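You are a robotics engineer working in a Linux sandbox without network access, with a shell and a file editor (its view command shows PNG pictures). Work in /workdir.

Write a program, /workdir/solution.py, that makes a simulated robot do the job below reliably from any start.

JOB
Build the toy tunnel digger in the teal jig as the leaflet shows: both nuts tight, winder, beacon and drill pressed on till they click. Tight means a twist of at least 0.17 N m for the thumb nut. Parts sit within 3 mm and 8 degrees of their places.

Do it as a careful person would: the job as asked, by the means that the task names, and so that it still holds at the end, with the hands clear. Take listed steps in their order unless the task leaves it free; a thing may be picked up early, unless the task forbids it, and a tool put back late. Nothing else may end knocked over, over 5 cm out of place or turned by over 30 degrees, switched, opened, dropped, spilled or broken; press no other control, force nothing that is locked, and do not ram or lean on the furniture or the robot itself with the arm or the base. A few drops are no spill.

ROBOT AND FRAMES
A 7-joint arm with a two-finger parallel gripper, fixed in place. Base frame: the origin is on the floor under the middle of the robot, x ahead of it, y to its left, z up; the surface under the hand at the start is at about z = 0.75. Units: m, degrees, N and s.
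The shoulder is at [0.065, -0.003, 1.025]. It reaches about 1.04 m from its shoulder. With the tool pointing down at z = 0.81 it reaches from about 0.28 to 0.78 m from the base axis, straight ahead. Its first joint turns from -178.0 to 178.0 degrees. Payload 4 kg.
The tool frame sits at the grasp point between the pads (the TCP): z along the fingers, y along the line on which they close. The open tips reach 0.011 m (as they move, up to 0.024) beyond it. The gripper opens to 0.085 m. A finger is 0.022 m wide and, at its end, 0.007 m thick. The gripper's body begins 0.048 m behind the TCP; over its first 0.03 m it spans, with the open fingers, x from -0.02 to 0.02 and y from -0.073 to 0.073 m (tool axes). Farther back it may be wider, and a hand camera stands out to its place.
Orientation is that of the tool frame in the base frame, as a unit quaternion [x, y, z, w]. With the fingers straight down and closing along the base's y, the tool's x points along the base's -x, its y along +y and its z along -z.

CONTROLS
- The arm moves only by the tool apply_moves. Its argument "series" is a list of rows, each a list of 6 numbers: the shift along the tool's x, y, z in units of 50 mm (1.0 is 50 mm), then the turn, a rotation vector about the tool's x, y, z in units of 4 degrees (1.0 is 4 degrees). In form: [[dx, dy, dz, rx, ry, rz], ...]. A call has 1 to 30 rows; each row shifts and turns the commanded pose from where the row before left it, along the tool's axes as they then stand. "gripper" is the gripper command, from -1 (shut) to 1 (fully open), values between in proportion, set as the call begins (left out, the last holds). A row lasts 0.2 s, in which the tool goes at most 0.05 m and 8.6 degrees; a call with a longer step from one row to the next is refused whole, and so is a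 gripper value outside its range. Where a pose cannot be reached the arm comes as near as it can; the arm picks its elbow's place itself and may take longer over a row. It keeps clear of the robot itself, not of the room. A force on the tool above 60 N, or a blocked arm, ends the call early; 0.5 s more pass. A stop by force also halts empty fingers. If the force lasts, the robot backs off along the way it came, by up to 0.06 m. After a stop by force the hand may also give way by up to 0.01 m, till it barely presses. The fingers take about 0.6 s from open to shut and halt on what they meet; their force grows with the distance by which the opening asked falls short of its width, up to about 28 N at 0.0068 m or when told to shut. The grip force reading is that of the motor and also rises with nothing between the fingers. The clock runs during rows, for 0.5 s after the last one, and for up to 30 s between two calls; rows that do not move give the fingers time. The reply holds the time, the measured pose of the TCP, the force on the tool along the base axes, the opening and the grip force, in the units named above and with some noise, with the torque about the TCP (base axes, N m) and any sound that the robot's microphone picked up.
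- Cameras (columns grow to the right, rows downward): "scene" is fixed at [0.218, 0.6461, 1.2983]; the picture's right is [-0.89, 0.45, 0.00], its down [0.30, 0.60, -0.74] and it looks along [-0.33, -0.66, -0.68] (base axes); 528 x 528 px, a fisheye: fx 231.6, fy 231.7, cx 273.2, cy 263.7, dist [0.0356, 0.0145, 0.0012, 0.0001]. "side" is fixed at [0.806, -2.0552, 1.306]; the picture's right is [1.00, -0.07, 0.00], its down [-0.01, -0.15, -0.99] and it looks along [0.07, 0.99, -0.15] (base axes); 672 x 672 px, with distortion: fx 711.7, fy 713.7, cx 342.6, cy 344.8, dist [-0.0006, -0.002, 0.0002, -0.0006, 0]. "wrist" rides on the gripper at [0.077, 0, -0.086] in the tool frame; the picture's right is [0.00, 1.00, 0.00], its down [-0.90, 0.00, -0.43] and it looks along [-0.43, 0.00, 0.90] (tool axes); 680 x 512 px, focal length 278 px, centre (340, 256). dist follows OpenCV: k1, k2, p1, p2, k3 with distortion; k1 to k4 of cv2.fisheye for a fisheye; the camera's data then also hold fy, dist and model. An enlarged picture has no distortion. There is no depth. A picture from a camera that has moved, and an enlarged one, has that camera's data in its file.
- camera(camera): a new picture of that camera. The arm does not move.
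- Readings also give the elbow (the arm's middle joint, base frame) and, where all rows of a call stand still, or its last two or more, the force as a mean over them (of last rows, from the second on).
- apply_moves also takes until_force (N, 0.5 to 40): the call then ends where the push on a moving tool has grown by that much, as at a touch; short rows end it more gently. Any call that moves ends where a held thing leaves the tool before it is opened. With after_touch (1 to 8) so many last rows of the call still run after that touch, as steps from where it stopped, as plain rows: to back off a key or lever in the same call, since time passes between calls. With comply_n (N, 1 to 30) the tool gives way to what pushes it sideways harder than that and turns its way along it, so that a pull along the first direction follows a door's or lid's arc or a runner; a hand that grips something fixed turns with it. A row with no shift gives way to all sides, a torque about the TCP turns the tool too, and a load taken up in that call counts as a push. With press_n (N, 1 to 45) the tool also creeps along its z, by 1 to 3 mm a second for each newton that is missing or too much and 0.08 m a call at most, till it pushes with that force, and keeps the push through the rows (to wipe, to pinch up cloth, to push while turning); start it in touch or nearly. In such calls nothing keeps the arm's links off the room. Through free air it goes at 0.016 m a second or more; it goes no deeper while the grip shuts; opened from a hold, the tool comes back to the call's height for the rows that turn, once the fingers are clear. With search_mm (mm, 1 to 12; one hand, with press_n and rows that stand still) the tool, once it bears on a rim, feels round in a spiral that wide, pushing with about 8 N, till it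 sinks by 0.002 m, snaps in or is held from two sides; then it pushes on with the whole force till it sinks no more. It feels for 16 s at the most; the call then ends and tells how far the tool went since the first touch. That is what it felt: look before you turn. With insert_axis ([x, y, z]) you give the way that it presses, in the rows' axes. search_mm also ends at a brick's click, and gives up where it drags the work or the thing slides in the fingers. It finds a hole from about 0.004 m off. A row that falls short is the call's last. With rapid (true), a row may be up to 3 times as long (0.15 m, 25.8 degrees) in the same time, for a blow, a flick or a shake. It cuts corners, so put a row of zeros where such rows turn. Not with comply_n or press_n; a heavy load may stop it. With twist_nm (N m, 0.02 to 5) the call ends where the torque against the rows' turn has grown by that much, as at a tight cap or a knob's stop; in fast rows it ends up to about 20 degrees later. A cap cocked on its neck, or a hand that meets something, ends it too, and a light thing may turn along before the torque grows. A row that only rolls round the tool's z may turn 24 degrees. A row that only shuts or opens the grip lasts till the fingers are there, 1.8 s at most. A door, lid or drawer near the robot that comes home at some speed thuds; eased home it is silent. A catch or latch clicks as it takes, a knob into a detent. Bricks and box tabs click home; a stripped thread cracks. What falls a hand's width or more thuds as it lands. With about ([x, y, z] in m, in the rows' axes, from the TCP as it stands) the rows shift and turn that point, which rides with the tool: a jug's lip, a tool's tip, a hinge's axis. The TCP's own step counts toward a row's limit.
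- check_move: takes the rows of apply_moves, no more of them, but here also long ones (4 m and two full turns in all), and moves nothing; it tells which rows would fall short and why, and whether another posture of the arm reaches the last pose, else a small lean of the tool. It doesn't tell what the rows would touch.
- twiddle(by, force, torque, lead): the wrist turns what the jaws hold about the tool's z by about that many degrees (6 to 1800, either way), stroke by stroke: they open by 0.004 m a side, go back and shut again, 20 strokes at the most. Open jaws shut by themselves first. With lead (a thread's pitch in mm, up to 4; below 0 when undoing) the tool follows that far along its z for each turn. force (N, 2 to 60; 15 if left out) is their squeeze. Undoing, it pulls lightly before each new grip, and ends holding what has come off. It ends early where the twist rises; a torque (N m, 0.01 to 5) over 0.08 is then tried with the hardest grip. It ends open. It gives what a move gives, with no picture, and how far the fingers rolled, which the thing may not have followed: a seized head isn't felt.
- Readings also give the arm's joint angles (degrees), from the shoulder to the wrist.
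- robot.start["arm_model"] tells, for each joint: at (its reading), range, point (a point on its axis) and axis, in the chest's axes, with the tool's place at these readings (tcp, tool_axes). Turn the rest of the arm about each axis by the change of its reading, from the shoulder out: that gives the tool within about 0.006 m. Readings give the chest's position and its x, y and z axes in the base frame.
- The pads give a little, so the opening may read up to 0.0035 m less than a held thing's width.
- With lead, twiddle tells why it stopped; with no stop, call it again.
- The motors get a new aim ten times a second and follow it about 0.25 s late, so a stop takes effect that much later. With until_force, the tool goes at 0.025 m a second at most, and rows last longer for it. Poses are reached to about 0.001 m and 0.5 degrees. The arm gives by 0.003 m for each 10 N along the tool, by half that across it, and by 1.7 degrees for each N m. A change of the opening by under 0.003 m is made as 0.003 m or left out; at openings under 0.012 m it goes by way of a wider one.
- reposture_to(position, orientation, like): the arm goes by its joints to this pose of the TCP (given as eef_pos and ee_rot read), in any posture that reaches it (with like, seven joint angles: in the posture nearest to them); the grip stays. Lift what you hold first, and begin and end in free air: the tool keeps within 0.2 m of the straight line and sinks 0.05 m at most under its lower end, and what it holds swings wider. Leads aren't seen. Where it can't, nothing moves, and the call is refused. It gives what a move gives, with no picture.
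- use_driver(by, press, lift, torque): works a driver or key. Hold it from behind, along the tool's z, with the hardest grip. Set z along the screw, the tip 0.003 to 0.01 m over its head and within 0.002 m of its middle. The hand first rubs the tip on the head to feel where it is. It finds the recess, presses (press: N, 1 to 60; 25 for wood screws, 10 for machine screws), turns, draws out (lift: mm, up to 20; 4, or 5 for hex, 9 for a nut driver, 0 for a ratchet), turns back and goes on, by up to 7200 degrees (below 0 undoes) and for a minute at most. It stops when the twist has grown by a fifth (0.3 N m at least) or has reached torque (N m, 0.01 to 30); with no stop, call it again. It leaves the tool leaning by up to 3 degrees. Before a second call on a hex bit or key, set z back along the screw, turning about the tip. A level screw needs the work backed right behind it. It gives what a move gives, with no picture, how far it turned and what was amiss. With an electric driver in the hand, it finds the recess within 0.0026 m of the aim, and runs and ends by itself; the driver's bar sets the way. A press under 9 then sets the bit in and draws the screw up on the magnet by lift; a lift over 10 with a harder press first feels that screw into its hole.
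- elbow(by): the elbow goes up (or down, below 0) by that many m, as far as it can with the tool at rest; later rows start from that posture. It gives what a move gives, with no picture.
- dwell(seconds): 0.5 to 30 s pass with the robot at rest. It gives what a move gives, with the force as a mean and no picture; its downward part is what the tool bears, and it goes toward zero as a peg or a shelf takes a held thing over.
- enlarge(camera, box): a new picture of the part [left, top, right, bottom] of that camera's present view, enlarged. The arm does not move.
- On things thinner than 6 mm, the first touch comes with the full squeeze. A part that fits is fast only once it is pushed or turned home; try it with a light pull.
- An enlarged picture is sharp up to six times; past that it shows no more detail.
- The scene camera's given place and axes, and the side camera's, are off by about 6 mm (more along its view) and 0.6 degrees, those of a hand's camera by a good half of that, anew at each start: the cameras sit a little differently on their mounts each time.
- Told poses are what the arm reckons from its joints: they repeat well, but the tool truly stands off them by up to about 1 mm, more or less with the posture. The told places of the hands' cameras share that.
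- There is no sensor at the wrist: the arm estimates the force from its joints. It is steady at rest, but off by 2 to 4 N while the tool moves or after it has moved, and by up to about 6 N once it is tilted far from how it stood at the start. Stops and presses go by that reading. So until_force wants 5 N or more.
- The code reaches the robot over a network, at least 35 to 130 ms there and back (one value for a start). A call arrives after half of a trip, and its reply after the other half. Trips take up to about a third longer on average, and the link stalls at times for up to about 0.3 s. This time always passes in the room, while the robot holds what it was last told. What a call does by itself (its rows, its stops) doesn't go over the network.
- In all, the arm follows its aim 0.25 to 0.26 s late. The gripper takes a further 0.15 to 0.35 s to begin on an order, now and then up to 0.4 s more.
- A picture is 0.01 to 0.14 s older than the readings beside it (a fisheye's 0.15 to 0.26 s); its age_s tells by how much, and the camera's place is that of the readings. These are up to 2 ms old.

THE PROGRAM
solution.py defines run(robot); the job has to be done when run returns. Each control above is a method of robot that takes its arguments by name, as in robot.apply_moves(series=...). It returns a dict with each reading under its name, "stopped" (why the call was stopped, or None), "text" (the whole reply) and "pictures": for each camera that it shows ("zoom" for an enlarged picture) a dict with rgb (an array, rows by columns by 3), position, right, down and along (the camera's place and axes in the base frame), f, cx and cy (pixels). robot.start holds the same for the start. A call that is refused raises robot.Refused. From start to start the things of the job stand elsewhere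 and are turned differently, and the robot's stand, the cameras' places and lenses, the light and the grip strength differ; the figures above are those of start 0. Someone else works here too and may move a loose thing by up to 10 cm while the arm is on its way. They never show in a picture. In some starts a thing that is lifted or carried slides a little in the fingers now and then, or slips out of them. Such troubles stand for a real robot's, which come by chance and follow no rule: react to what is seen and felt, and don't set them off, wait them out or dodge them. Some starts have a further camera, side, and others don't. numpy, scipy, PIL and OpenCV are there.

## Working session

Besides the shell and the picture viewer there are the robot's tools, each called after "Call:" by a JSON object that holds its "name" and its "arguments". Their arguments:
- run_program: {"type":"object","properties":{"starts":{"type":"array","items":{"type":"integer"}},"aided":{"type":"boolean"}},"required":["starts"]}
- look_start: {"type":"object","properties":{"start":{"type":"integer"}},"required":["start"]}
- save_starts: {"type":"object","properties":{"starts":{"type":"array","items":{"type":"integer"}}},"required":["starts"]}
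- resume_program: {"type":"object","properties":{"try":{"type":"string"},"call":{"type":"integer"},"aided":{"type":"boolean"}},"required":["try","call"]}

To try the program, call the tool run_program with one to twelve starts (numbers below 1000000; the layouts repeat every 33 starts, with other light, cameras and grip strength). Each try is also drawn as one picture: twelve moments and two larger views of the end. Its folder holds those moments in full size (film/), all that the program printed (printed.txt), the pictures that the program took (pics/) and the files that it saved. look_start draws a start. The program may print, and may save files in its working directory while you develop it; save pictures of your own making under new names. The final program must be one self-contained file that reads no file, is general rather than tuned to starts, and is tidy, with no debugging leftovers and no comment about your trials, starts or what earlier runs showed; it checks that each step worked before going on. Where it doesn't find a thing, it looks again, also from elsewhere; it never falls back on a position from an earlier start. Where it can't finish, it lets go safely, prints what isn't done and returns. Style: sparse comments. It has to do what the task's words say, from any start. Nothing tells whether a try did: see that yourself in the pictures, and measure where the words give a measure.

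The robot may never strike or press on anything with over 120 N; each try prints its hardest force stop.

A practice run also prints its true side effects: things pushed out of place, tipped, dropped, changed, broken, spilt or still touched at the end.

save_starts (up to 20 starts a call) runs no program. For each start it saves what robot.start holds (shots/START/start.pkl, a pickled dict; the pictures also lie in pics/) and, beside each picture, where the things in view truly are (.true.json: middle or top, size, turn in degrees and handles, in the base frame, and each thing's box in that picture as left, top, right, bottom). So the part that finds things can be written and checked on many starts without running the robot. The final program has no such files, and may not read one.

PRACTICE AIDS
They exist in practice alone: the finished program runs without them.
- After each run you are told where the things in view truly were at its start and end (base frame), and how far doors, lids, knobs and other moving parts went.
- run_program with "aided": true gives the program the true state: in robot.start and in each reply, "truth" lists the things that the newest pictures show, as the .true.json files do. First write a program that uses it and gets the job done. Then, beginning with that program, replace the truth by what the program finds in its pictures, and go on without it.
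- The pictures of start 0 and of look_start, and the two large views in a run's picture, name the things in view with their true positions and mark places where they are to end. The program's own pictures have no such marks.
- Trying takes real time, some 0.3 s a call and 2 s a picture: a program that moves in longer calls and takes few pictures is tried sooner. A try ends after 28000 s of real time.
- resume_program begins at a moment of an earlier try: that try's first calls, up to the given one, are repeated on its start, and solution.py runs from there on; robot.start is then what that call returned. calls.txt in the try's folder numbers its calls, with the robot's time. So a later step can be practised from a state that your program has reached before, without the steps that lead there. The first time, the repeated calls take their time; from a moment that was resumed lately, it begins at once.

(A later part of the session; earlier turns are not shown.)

```bash
cd /workdir/dev; cat s3_vision.py s4_arm.py
```

```text
# ---------------------------------------------------------------- pictures

TOLD_MOUNT = pose((0.0769, 0, -0.0865), np.array([[0, -0.90277, -0.43013], [1, 0, 0], [0, -0.43013, 0.90277]]))
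# hue, its tolerance, least saturation
HUES = {'teal': (183, 22, 0.22), 'blue': (218, 22, 0.3), 'green': (128, 30, 0.3), 'yellow': (47, 13, 0.5),
        'orange': (22, 13, 0.5), 'red': (3, 14, 0.35), 'brown': (10, 40, 0.12), 'wood': (35, 15, 0.3)}
PLAIN = ('white', 'grey', 'steel')


def nudge(T, d, about):
    """T shifted by d[:3] and turned by d[3:] (radians) about a point."""
    R = Rotation.from_rotvec(d[3:]).as_matrix()
    return pose(about + R @ (T[:3, 3] - about) + d[:3], R @ T[:3, :3])


def some(k, most):
    return k[np.linspace(0, len(k) - 1, min(most, len(k))).astype(int)]


def sample(image, px):
    return cv2.remap(image, np.asarray(px, np.float32), None, cv2.INTER_NEAREST)


def packed(px):
    """Pixel places as single numbers that can be added."""
    return np.int32(np.rint(px).clip(-9000, 9000) @ [1, 65536])


def ramp(x, a, b):
    return np.clip((x - a) / (b - a), 0, 1)


class View:
    """A wrist camera picture with the tool's pose; the lens sits at eye.mount in the tool frame."""

    def __init__(self, picture, eye, width):
        axes = np.array([picture['right'], picture['down'], picture['along']], float).T
        self.tool = pose(picture['position'], Rotation.from_matrix(axes).as_matrix()) @ inv(TOLD_MOUNT)
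        self.eye, self.width = eye, width
        self.f, self.centre = picture['f'], np.array([picture['cx'], picture['cy']]) - 0.5
        self.rgb = np.asarray(picture['rgb'])
        self.size = np.array(self.rgb.shape[1::-1])

    @property
    def cam(self):
        return self.tool @ self.eye.mount

    def project(self, pts):
        q = apply(inv(self.cam), pts)
        return self.centre + self.f * q[..., :2] / np.maximum(q[..., 2:], 1e-3)

    def inside(self, px, border=3):
        fits = (px >= border) & (px <= self.size - 1 - border)
        return fits[..., 0] & fits[..., 1]

    def scale(self, point):
        """Pixels per metre at a point."""
        return self.f / max(apply(inv(self.cam), point)[2], 0.03)

    def on_level(self, px, z):
        ray = np.concatenate([(px - self.centre) / self.f, np.ones_like(px[..., :1])], -1) @ self.cam[:3, :3].T
        return self.cam[:3, 3] + ray * (z - self.cam[2, 3]) / np.minimum(ray[..., 2:], -1e-3)

    @functools.lru_cache(6)
    def smooth(self, sigma):
        return cv2.GaussianBlur(np.float32(self.rgb), (0, 0), sigma)

    def grain(self):
        return np.median(np.abs(self.rgb - self.smooth(1.0))[::3, ::3]) + 0.25

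    @functools.lru_cache(18)
    def colour(self, name):
        """How well each pixel suits a colour, from 0 to 1."""
        h, s, v = cv2.split(cv2.cvtColor(self.smooth(1.4) / self.eye.white, cv2.COLOR_RGB2HSV))
        v = v / np.percentile(v[::8, ::8], 85)
        if name in HUES:
            hue, wide, least = HUES[name]
            suits = ramp(np.abs(wrap(h - hue)), wide * 1.3, wide * 0.8) * ramp(s, least * 0.7, least * 1.1)
            if name == 'brown':
                return suits * ramp(v, 0.75, 0.6) * ramp(s, 0.7, 0.55)
            return suits * ramp(s * v, 0.04, 0.08)
        low, high = {'black': (-1, 0.45), 'grey': (0.15, 0.9), 'white': (0.35, 9), 'steel': (0.05, 9)}[name]
        return ramp(s * v, 0.3, 0.15) * ramp(v, low, low + 0.1) * ramp(v, high + 0.1, high - 0.1)

    def lines(self):
        """Thin edges; each pixel holds the cosine and sine of twice the edge's angle, weighted by its clearness."""
        img = self.smooth(1.3)
        gx, gy, wx, wy = [cv2.Sobel(i, -1, *d, scale=0.125) for i in (img, self.smooth(4.0)) for d in ((1, 0), (0, 1))]
        thin = cv2.Canny(np.int16(gx * 64), np.int16(gy * 64), 8, 8, L2gradient=True) > 0
        xx, yy, xy, wide, light = [cv2.transform(g, np.ones((1, 3))) for g in (gx * gx, gy * gy, gx * gy, wx * gx + wy * gy, img)]
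        floor = (0.6 * self.grain + 0.3 + 0.006 * light) ** 4
        power = xx + yy + 1e-6
        return np.dstack([xx - yy, 2 * xy]) * (thin * ramp(wide / power, 0.8, 0.55) * power / (power ** 2 + floor))[..., None]

    @functools.lru_cache(12)
    def directions(self, blur):
        """The thin edges spread by blur pixels, as vectors of length up to 1."""
        field = cv2.GaussianBlur(self.lines, (0, 0), blur) * float(2.5 * blur)
        return field / np.maximum(cv2.magnitude(*cv2.split(field)), 1)[..., None]

    def apart_from(self, known):
        """The same view without the edges that known things account for."""
        view, keep = copy.copy(self), np.ones(self.size[::-1], np.uint8)
        for thing in known:
            for point, px in zip(*self.edges(*thing, [other for other in known if other is not thing])[:2]):
                cv2.circle(keep, tuple(map(int, px.round())), int(0.8 * MM * self.scale(point) + 1), 0, -1)
        view.lines = self.lines * keep[..., None]
        return view

    def showing(self, shape, T, local, others):
        """Which of the shape's own points lie in the picture with nothing in front of them."""
        pts, lens = apply(T, local), self.cam[:3, 3]
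        k = np.flatnonzero(self.inside(self.project(pts)))
        for solid, place, grow in [(shape, T, -0.15), (hand_shape(self.width, False), self.tool, 0.5), *[(*o, 0.3) for o in others]]:
            back = inv(place)
            k = k[~solid.hides(apply(back, pts[k]), apply(back, lens), grow * MM)]
        return k

    def edges(self, shape, T, others=(), most=2500):
        """Points on the shape's edges that should show, with their places and normals in the picture."""
        k = shape.facing_edges(apply(inv(T), self.cam[:3, 3]))
        k = some(k[self.inside(self.project(apply(T, shape.edge[k])))], most)
        k = k[self.showing(shape, T, shape.edge[k], others)]
        pts = apply(T, shape.edge[k])
        px = self.project(pts)
        run = unit(self.project(pts + 1e-4 * shape.tangent[k] @ T[:3, :3].T) - px)
        return pts, px, np.c_[-run[:, 1], run[:, 0]]

    def offsets(self, px, normal, reach):
        """How far along each normal the clearest nearby edge lies, in pixels, and how clear it is (0 to 1)."""
        step = max(1.0, reach / 8)
        s = np.arange(-int(reach / step) - 2, int(reach / step) + 3) * step
        img = self.smooth(0.7 * 2.0 ** np.round(np.log2(step)))
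        run = np.c_[normal[:, 1], -normal[:, 0]]
        lines = [(px + run * t * step)[:, None] + normal[:, None] * s[:, None] for t in (-2, -1, 0, 1, 2)]
        strip = np.mean([cv2.remap(img, line.astype(np.float32), None, cv2.INTER_LINEAR, borderMode=cv2.BORDER_REPLICATE)
                         for line in lines], 0)
        rise = np.linalg.norm(strip[:, 2:] - strip[:, :-2], axis=2) / 2
        floor = 1.5 * self.grain / step + 0.5 + 0.015 * strip[:, 2:-2].mean(2)
        mid = rise[:, 1:-1]
        clear = mid ** 2 / (mid ** 2 + floor ** 2) * (mid >= rise[:, 2:]) * (mid >= rise[:, :-2])
        i = np.argmax(clear * mid ** 0.3 * np.exp(-(s[2:-2] / reach) ** 2), axis=1)
        rows = np.arange(len(px))
        a, b, c = rise[rows, i], rise[rows, i + 1], rise[rows, i + 2]
        return s[i + 2] + step * np.clip((a - c) / (2 * np.minimum(a - 2 * b + c, -1e-6)), -0.5, 0.5), clear[rows, i]

    def measure(self, shape, T, reach, others=()):
        """Edge points, the direction in which each is measured, its miss in metres and its weight."""
        pts, px, normal = self.edges(shape, T, others)
        if len(pts) < 3:
            return pts[:0], pts[:0], np.zeros(0), np.zeros(0)
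        scale = self.scale(pts.mean(0))
        reach = max(reach * scale, 2.0)
        miss, clear = self.offsets(px, normal, reach)
        q = apply(inv(self.cam), pts)
        way = np.c_[normal, -(normal * q[:, :2]).sum(1) / q[:, 2]] @ self.cam[:3, :3].T
        trust = min(1, 200 / len(pts)) / 6 / max(0.12 * MM, reach / scale / 5) ** 2
        return pts, way, miss * q[:, 2] / self.f, trust * clear * np.clip(1 - (miss / reach) ** 2, 0, 1) ** 2

    def scan(self, shape, T, shifts, blur, others=(), most=200):
        """How well edges and colours agree with the shape under each shift, and how many edge points show."""
        pts, px, normal = self.edges(shape, T, others, most)
        skin = self.showing(shape, T, shape.skin[:min(most, 600)], others)
        if len(pts) < 8:
            return np.zeros(len(shifts)), 0
        middle = pts.mean(0)
        moved = packed(self.project(middle + shifts) - self.project(middle))[:, None]

        def under(image, points):
            places = (moved + packed(points))[..., None].view(np.int16)
            return cv2.remap(image, places, None, cv2.INTER_NEAREST).reshape(len(shifts), -1)
        blur = 2.0 ** (np.round(2 * np.log2(max(blur * self.scale(middle), 1.2))) / 2)
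        edges = under(self.directions(blur), px) @ np.complex64((normal @ [1, 1j]) ** 2).view(np.float32) / len(px)
        spots, names = self.project(apply(T, shape.skin[skin])), shape.skin_colour[skin]
        colours = sum(under(self.colour(name), spots[names == name]).sum(1) for name in set(names))
        return np.maximum(edges, 0) * (0.15 + 0.85 * (colours + 0.7) / (len(skin) + 1)), len(pts)


def fit(views, shape, T, slack, others=(), axes=np.eye(3), reaches=(2.5, 1.5, 1, 0.6, 0.4), about=None, prior=None):
    """The pose at which the shape's edges lie best on the pictures'; slack (mm, degrees, along axes) ties it to the prior."""
    prior = T if prior is None else prior
    about = apply(prior, shape.middle) if about is None else about
    pivot = apply(inv(prior), about)
    spread = np.kron(np.eye(2), axes) * np.r_[np.array(slack[:3]) * MM, np.radians(slack[3:])].clip(1e-6)
    tie = inv(spread @ spread.T)
    for reach in reaches:
        centre = apply(T, pivot)
        H, b = tie.copy(), -tie @ np.r_[centre - about, np.radians(rotvec(T[:3, :3] @ prior[:3, :3].T))]
        for view in views:
            pts, way, miss, weight = view.measure(shape, T, reach * MM, others)
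            J = np.c_[way, np.cross(pts - centre, way)]
            H += J.T @ (J * weight[:, None])
            b += J.T @ (weight * miss)
        T = nudge(T, np.linalg.solve(H, b), centre)
    return T


def agreement(views, shape, T, others=()):
    """How well the pictures show the shape at this pose (0 to 1), and on how many edge points that rests."""
    scores, counts = zip(*[view.scan(shape, T, np.zeros((1, 3)), 0.3 * MM, others, 2500) for view in views])
    return float(np.ravel(scores) @ counts) / max(sum(counts), 1), max(counts)


def grid(half, step, axes=(EX, EY)):
    ticks = np.arange(-round(half / step), round(half / step) + 1) * step
    return np.array(list(itertools.product(ticks, repeat=len(axes)))) @ np.array(axes)


def best_of(views, shape, poses, shifts, blur, others=(), keep=1, most=200):
    """The best few of the poses, each under its best shift."""
    found = []
    for T in poses:
        scores, counts = zip(*[view.scan(shape, T, shifts, blur, others, most) for view in views])
        total = np.array(counts) @ np.array(scores) / (sum(counts) + 15)
        found.append((total.max(), shifted(T, shifts[total.argmax()])))
    return sorted(found, key=lambda f: -f[0])[:keep]


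def turned(shape, T, angles, axis=EZ):
    return [nudge(T, np.r_[0, 0, 0, np.radians(a) * axis], apply(T, shape.middle)) for a in angles]


def covered(view, things):
    """A mask of the pixels that the hand and the given (shape, pose) pairs take up."""
    mask = np.zeros(view.size[::-1], np.uint8)
    for shape, T in [(hand_shape(view.width, False), view.tool), *things]:
        for solid in shape.solids:
            pts = apply(T, solid.pts)
            if apply(inv(view.cam), pts)[:, 2].min() > 0.01:
                cv2.fillConvexPoly(mask, cv2.convexHull(np.rint(view.project(pts)).astype(np.int32)), 1)
    return cv2.dilate(mask, np.ones((7, 7))) > 0


def likely_spots(views, shape, area, height, known, most):
    """Places over an area (frame, corners) where the pictures show the shape's colour and nothing known accounts for it."""
    (frame, lo, hi), cell, colour = area, 0.003, shape.solids[0].colour
    x, y = np.meshgrid(np.arange(lo[0], hi[0], cell), np.arange(lo[1], hi[1], cell))
    pts = apply(frame, np.dstack([x, y, np.full_like(x, height)]))
    total, seen = np.zeros((*x.shape, 3), np.float32), np.zeros(x.shape)
    for view in views:
        px = view.project(pts)
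        below = apply(inv(frame), view.on_level(px, frame[2, 3]))[..., :2]
        sign = (view.colour(colour) * ~covered(view, known))[..., None] * [1, 0, 0]
        if colour in PLAIN:
            sign = sign[..., :1] * np.dstack([np.linalg.norm(view.lines, axis=2), view.lines]) * 4
        fair = ((below > lo) & (below < hi)).all(2, keepdims=True)
        total += sample(cv2.blur(np.float32(sign), (5, 5)), px) * fair
        seen += view.inside(px)
    heap = cv2.GaussianBlur(total / np.maximum(seen, 1)[..., None], (0, 0), 0.35 * shape.radius / cell)
    heap = heap[..., 0] - 0.7 * np.hypot(heap[..., 1], heap[..., 2])
    peaks = (heap >= cv2.dilate(heap, np.ones((int(0.8 * shape.radius / cell) + 2,) * 2))) & (heap > 0.012)
    return pts[peaks][np.argsort(-heap[peaks])[:most]]


def bench_edge(views, frame, outward, span, known, far=0.8):
    """How far from the frame's origin the light bench top ends in a direction."""
    distances, run = np.arange(0.1, far, 0.002), np.cross(EZ, outward)
    pts = distances[:, None, None] * outward + np.linspace(*span, 80)[:, None] * run
    steps = []
    for view in views:
        inner, outer = [view.project(apply(frame, pts + d * outward)) for d in (-0.004, 0.004)]
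        free = view.smooth(1.0).mean(2) * ~covered(view, known)
        a, b = sample(free, inner), sample(free, outer)
        steps.append(np.ma.masked_where(a * b == 0, (a - b) / (a + b + 20)))
    steps = np.ma.hstack(steps)
    drop = np.array([np.percentile(row.compressed(), 25) if row.count() > 25 else 0 for row in steps])
    clear = np.flatnonzero(drop > max(0.04, 0.5 * drop.max()))
    return distances[clear[0]] + 0.003 if len(clear) else far


def seeing(views, shape, T, most):
    """The views that show the most of a shape, in the finest detail."""
    pts = apply(T, shape.skin[:40])
    share = [v.inside(v.project(pts)).mean() ** 2 * v.scale(pts.mean(0)) ** 0.3 for v in views]
    return [views[k] for k in np.argsort(share)[::-1][:most] if share[k] > 0]


def settle(views, shape, T, spread, turn, others=(), about=None):
    """The shape's pose when it stands level with T, within spread (m) and turn (degrees) of it."""
    step, seen = max(spread / 10, 0.6 * MM), min(shape.radius, 0.06)
    count = int(np.radians(turn) * seen / (1.5 * step) + 0.5)
    _, T = best_of(views, shape, turned(shape, T, np.linspace(-turn, turn, 2 * count + 1) * (count > 0)), grid(spread, step), 0.6 * step, others)[0]
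    return fit(views, shape, T, (3, 3, 0, 0, 0, turn), others, reaches=(step / MM + 0.7, 1, 0.6, 0.4), about=about)


def perched(views, shape, T, others):
    """The best-fitting pose, with its score, in which the shape is held up above T, level or tipped."""
    middle, shifts = apply(T, shape.middle), grid(0.002, 0.001, (EX, EY, EZ))
    poses = [nudge(T, np.r_[0, 0, up, T[:3, :3] @ [roll / shape.hi[1], pitch / shape.radius, 0]] * MM, middle)
             for up in (3, 6, 10) for roll in (-3, 0, 3) for pitch in range(-up, up + 1, 2 if up > 3 else 3)]
    fits = [fit(views, shape, S, (2, 2, 3, 4, 4, 2), others) for _, S in best_of(views, shape, poses, shifts, 0.6 * MM, others, 3)]
    return max([(agreement(views, shape, S, others)[0], S) for S in fits], key=lambda f: f[0])


def calibrate(eye, stands, shape, T):
    """Fits the camera's mount and a fixed shape's pose to groups of views, each taken in one posture of the arm."""
    seen = [(views, settle(views, shape, T, 0.025, 3)) for views in stands]
    seen = [(views, S) for views, S in seen if agreement(views, shape, S)[0] > 0.2]
    spread = np.r_[[20 * MM] * 2, 1.5 * MM, 1e-6, 1e-6, 0.1, [6 * MM] * 3, [0.01] * 3, ([0.4 * MM] * 3 + [0.001] * 3) * len(seen)]
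    total = np.zeros(len(spread))
    total[2] = T[2, 3] - BENCH
    total[6:12] = *(eye.mount - TOLD_MOUNT)[:3, 3], *np.radians(rotvec((eye.mount @ inv(TOLD_MOUNT))[:3, :3]))
    for k, (views, S) in enumerate(seen):
        lens, R = views[0].cam[:3, 3], S[:3, :3] @ T[:3, :3].T
        total[12 + 6 * k:18 + 6 * k] = *(S[:3, 3] - lens - R @ (T[:3, 3] - lens)), *np.radians(rotvec(R))
    for reach in (2.5, 2.5, 2, 1.5, 1, 0.7, 0.5, 0.4):
        H, b = np.diag(spread ** -2.0), -total / spread ** 2
        for k, (views, _) in enumerate(seen):
            own = slice(12 + 6 * k, 18 + 6 * k)
            for view in views:
                lens, R = view.cam[:3, 3], view.tool[:3, :3]
                pts, way, miss, weight = view.measure(shape, nudge(T, total[own], lens), reach * MM)
                J = np.zeros((len(pts), len(spread)))
                J[:, own] = np.c_[way, np.cross(pts - lens, way)]
                J[:, :12] = np.c_[way, np.cross(pts - T[:3, 3], way), -way @ R, -np.cross(pts - lens, way) @ R]
                H += J.T @ (J * weight[:, None])
                b += J.T @ (weight * miss)
        step = np.linalg.solve(H, b)
        total += step
        T, eye.mount = nudge(T, step[:6], T[:3, 3]), nudge(eye.mount, step[6:12], eye.mount[:3, 3])
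    return T


# ---------------------------------------------------------------- the arm

SHOULDER = np.array([0.06, 0, 1.025])
UPPER_ARM, FOREARM, WRIST = 0.4208, 0.3143, 0.3095
FULL_REACH = 0.722
MAST, MAST_RADIUS = np.array([-0.12, 0, 1.445]), 0.205
DOWN = np.diag([-1.0, 1, -1])
STILL = [0.0] * 6
Posture = collections.namedtuple('Posture', 'reach bend roll twist headroom')


def azimuth(p):
    return np.degrees(np.arctan2(p[1] - SHOULDER[1], p[0] - SHOULDER[0]))


def wrist_of(T):
    return T[..., :3, 3] - WRIST * T[..., :3, 2]


def posture(T):
    """The arm with its elbow up. twist: how far the wrist's bend is from downward; headroom: the elbow's distance from the mast."""
    w = wrist_of(T) - SHOULDER
    d = np.linalg.norm(w, axis=-1)
    rise = np.arcsin(w[..., 2] / d) + np.arccos(np.clip((UPPER_ARM ** 2 + d * d - FOREARM ** 2) / (2 * UPPER_ARM * d), -1, 1))
    upper = np.cos(rise)[..., None] * unit(w * [1, 1, 0]) + np.sin(rise)[..., None] * EZ
    fore = unit(w - UPPER_ARM * upper)
    side = unit(np.cross(EZ, w))
    twist = np.degrees(np.arctan2(*[(way * T[..., :3, 2]).sum(-1) for way in (side, np.cross(side, fore))]))
    fore = np.einsum('...i,...ij->...j', fore, T[..., :3, :3])
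    headroom = np.linalg.norm(SHOULDER + UPPER_ARM * upper - MAST, axis=-1) - MAST_RADIUS
    return Posture(d, angle(fore, EZ), np.degrees(np.arctan2(fore[..., 1], fore[..., 0])), np.abs(twist), headroom)


def strain(T):
    """How awkward tool poses are for the arm; endless where it can't work in them."""
    d, bend, roll, twist, headroom = posture(T)
    tilt = angle(T[..., :3, 2], -EZ)
    cost = tilt / 60 + np.abs(roll) / 400 + ramp(np.abs(roll), 120, 158) + ramp(d, 0.68, FULL_REACH)
    cost += ramp(twist, 45, 97) + ramp(bend, 35, 22) + 3 * ramp(d, FULL_REACH - 0.012, FULL_REACH - 0.006)
    works = (d > 0.28) & (d < FULL_REACH - 0.003) & (bend > 22) & (bend < 110) & (np.abs(roll) < 155) & (tilt < 62) & (twist < 97)
    return np.where(works & (headroom > 0), cost, np.inf)


def passable(path):
    """Whether the wrist keeps away from its straight position and its stops."""
    arm = posture(np.array(path))
    return arm.bend.min() > 19 and arm.twist.max() < 105 and np.abs(arm.roll).max() < 168


def workable(T):
    """Whether the arm can still take a pose that has drifted from what was planned."""
    return passable([T]) and posture(T).reach < FULL_REACH + 0.004


def within_reach(T):
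    """The nearest pose, further in or further out, that the arm can take."""
    w = wrist_of(T) - SHOULDER
    for shifts in (np.zeros(1), np.arange(0.24 - np.hypot(*w[:2]), 0.2, 0.002)):
        options = np.repeat(T[None], len(shifts), 0)
        options[:, :3, 3] += np.outer(shifts, unit(w * [1, 1, 0]))
        arm = posture(options)
        fine = (arm.reach <= FULL_REACH) & (arm.bend < 112) & (arm.headroom > 0)
        if fine.any():
            return options[fine][np.abs(shifts[fine]).argmin()]
    return T


def line(A, B, step=0.045, turn=8.0):
    d, a = gap(A, B)
    spin = rotvec(A[:3, :3].T @ B[:3, :3])
    return [pose(A[:3, 3] + (B[:3, 3] - A[:3, 3]) * s, A[:3, :3] @ rot(spin, s))
            for s in np.linspace(0, 1, int(max(d / step, a / turn)) + 2)[1:]]


def swing(corners, step, turn, upright):
    """Poses along a polyline, turning the way round that the wrist allows; upright (0 to 1) lessens the lean midway."""
    ends = corners[0], corners[-1]
    leans = [rotvec(turn_onto(-EZ, T[:3, 2])) for T in ends]
    yaws = [yaw_of(rot(lean, -1) @ T[:3, :3] @ DOWN) for lean, T in zip(leans, ends)]
    wanted = posture(ends[1]).roll - posture(ends[0]).roll + wrap(azimuth(wrist_of(ends[1])) - azimuth(wrist_of(ends[0])))
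    spin = wanted + wrap(yaws[1] - yaws[0] - wanted)
    pts = np.array([T[:3, 3] for T in corners])
    run = np.r_[0, np.cumsum(np.linalg.norm(np.diff(pts, axis=0), axis=1) + 1e-9)]
    count = int(max(run[-1] / step, np.hypot(spin, np.linalg.norm(leans[1] - leans[0]) + 90 * upright) / turn)) + 2
    return [pose([np.interp(s * run[-1], run, c) for c in pts.T],
                 rot(leans[0] + (leans[1] - leans[0]) * s, 1 - upright * np.sin(np.pi * s)) @ rot(EZ, yaws[0] + spin * s) @ DOWN) for s in np.linspace(0, 1, count)]


class Arm:
    """Moves in the base frame. The robot goes on from its commanded pose, so that pose is tracked as aim."""

    def __init__(self, robot):
        self.robot = robot
        self.mount, self.white = TOLD_MOUNT, np.full(3, 255, np.float32)
        self.sounds, self.emptied = [], False
        self.read(robot.start)
        self.aim = self.tool

    def read(self, reply):
        self.reply = reply
        self.tool = pose(reply['eef_pos'], Rotation.from_quat(reply['ee_rot']).as_matrix())
        self.width, self.force = reply['gripper_width'], np.array(reply['wrist_force'])
        self.sounds += [row for row in reply.get('text', '').splitlines() if row.startswith('heard')]
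        self.emptied |= 'left the tool' in str(reply.get('stopped'))
        return reply

    def run(self, path, rest=0, **options):
        """Follows the poses; tells whether it got to the last."""
        rows, ends, T = [], [], self.aim
        for corner in path:
            for nxt in line(T, corner, 0.0499, 8.5):
                step = inv(T) @ nxt
                rows.append([*map(float, step[:3, 3] / 0.05), *map(float, rotvec(step[:3, :3]) / 4)])
                ends.append(T := nxt)
        rows, ends = rows + [STILL] * rest, ends + [T] * rest
        for first in range(0, len(rows), 30):
            reply = self.read(self.robot.apply_moves(series=rows[first:first + 30], **options))
            self.aim = ends[:first + 30][-1]
            d, a = gap(self.aim, self.tool)
            if reply['stopped'] or d > 0.006 or a > 3:
                self.aim = self.tool
                return False
        return True

    def trim(self):
        """At rest in free air, draws the tracked aim toward the tool: after a stop the two can differ."""
        d, a = gap(self.aim, self.tool)
        shift = (self.tool - self.aim)[:3, 3] * (0.6 if d < 1.5 * MM else 1)
        turn = np.radians(rotvec(self.tool[:3, :3] @ self.aim[:3, :3].T)) * (0.5 if a < 1 else 1)
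        self.aim = nudge(self.aim, np.r_[shift, turn], self.aim[:3, 3])

    def raise_elbow(self, slack):
        if abs(self.reply['joint angles'][2]) > slack:
            self.read(self.robot.elbow(by=0.25))

    def unwind(self):
        """Goes by the joints to a posture with the elbow up and the last joint in the middle of its range."""
        heading = float(np.clip(azimuth(self.tool[:3, 3]), -65, 65))
        orientation = Rotation.from_matrix(rot(EZ, heading + 180) @ DOWN).as_quat().tolist()
        for out, up in ((0.44, 0.08), (0.48, 0.12), (0.4, 0.04)):
            with contextlib.suppress(self.robot.Refused):
                self.read(self.robot.reposture_to(position=(SHOULDER + rot(EZ, heading) @ [out, 0, up]).tolist(),
                                                  orientation=orientation, like=[heading, 18, 0, 78, 0, 84, 0]))
                break
        self.aim = self.tool
        self.raise_elbow(8)

    def glide(self, path):
        """Follows a path through free air, keeping the elbow up."""
        count = -(-len(path) // 16)
        for k in range(count):
            if not self.run(path[k * len(path) // count:(k + 1) * len(path) // count], rest=2 * (k == count - 1)):
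                return False
            self.raise_elbow(22)
        self.trim()
        return True

    def feel(self, end, step=0.002, force=6.0):
        """Moves straight on till something resists; tells whether nothing did."""
        return self.run(line(self.aim, end, step), rest=1, until_force=force)

    def sway(self, end, across, force):
        """Feels its way on slowly, swaying to both sides, so that a part slips off a narrow ledge."""
        path = [shifted(T, across * np.sin(k * np.pi / 4)) for k, T in enumerate(line(self.aim, end, 0.25 * MM))]
        return self.run(path, rest=1, until_force=force)

    def steer(self, via, end, step=0.002):
        """Feels its way through via to end, taking out on the way what the arm is off by."""
        for goal in (shifted(via, 2.5 * MM * unit(via[:3, 3] - end[:3, 3])), via):
            if not self.feel(goal, 0.005):
                return False
            self.trim()
        return self.run(line(via, end, step), rest=1, until_force=6)

    def grope(self, way):
        """Presses along a way and feels round for a hole."""
        reply = self.read(self.robot.apply_moves(series=[STILL] * 2, press_n=7, search_mm=3.5,
                                                 insert_axis=[float(c) for c in way @ self.tool[:3, :3]]))
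        log('  grope', extra(reply)[:70])  #D
        self.aim = self.tool
        if 'measured' not in str(reply['stopped']):
            self.run([shifted(self.aim, -2.5 * MM * way)], rest=2)
            self.aim = self.tool

    def wiggle(self, radius):
        """Presses down lightly while circling and twisting a little, so that a part slips off a narrow ledge."""
        path = [nudge(self.aim, np.r_[rot(EZ, 45 * k) @ EX * radius, 0, 0, 0.01 * np.sin(k / 2)], self.aim[:3, 3]) for k in range(26)]
        self.run([*path, self.aim], rest=2, press_n=6, insert_axis=[float(c) for c in -self.tool[2, :3]])
        self.aim = self.tool

    def spin(self, by, axis, **options):
        """Turns about an axis (tool frame) through the TCP; tells whether it went all the way."""
        count = int(abs(by) / (14 if axis[2] == 1 else 8)) + 1
        reply = self.read(self.robot.apply_moves(series=[[0, 0, 0, *map(float, axis * by / count / 4)]] * count, **options))
        self.aim = self.tool if reply['stopped'] else self.aim @ pose(R=rot(axis, by))
        return not reply['stopped']

    def open_to(self, width):
        self.run([], rest=1, gripper=float(np.clip(width / 0.0425 - 1, -1, 1)))

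    def photo(self, points=None, margin=0.01):
        """A wrist picture, enlarged so that it just holds the points."""
        if points is None:
            return View(self.robot.camera(camera='wrist')['pictures']['wrist'], self, self.width)
        whole = self.robot.start['pictures']['wrist']
        size = np.array(whole['rgb'].shape[1::-1], float)
        q = apply(inv(self.tool @ self.mount), points)
        depth = np.maximum(q[:, 2:], 0.03)
        px = [whole['cx'], whole['cy']] + whole['f'] * q[:, :2] / depth
        lo, hi = (px - whole['f'] * margin / depth).min(0).clip(0, size), (px + whole['f'] * margin / depth).max(0).clip(0, size)
        span = size * np.clip(((hi - lo) / size).max(), 1 / 6, 1)
        corner = np.clip((lo + hi - span) / 2, 0, size - span)
        reply = self.robot.enlarge(camera='wrist', box=[int(round(c)) for c in (*corner, *(corner + span))])
        return View(reply['pictures']['zoom'], self, self.width)

    def facing(self, point, distance, lean, spin, side):
        """The tool's pose that has a point in the clear part of the picture, leaning outward, the camera spun from the far side."""
        R = rot(EZ, azimuth(point)) @ rot(EX, side) @ rot(EY, -lean) @ rot(EZ, 180 + spin) @ DOWN
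        return pose(point - R @ apply(self.mount, distance * unit(np.array([0, -0.3, 1]))), R)
```

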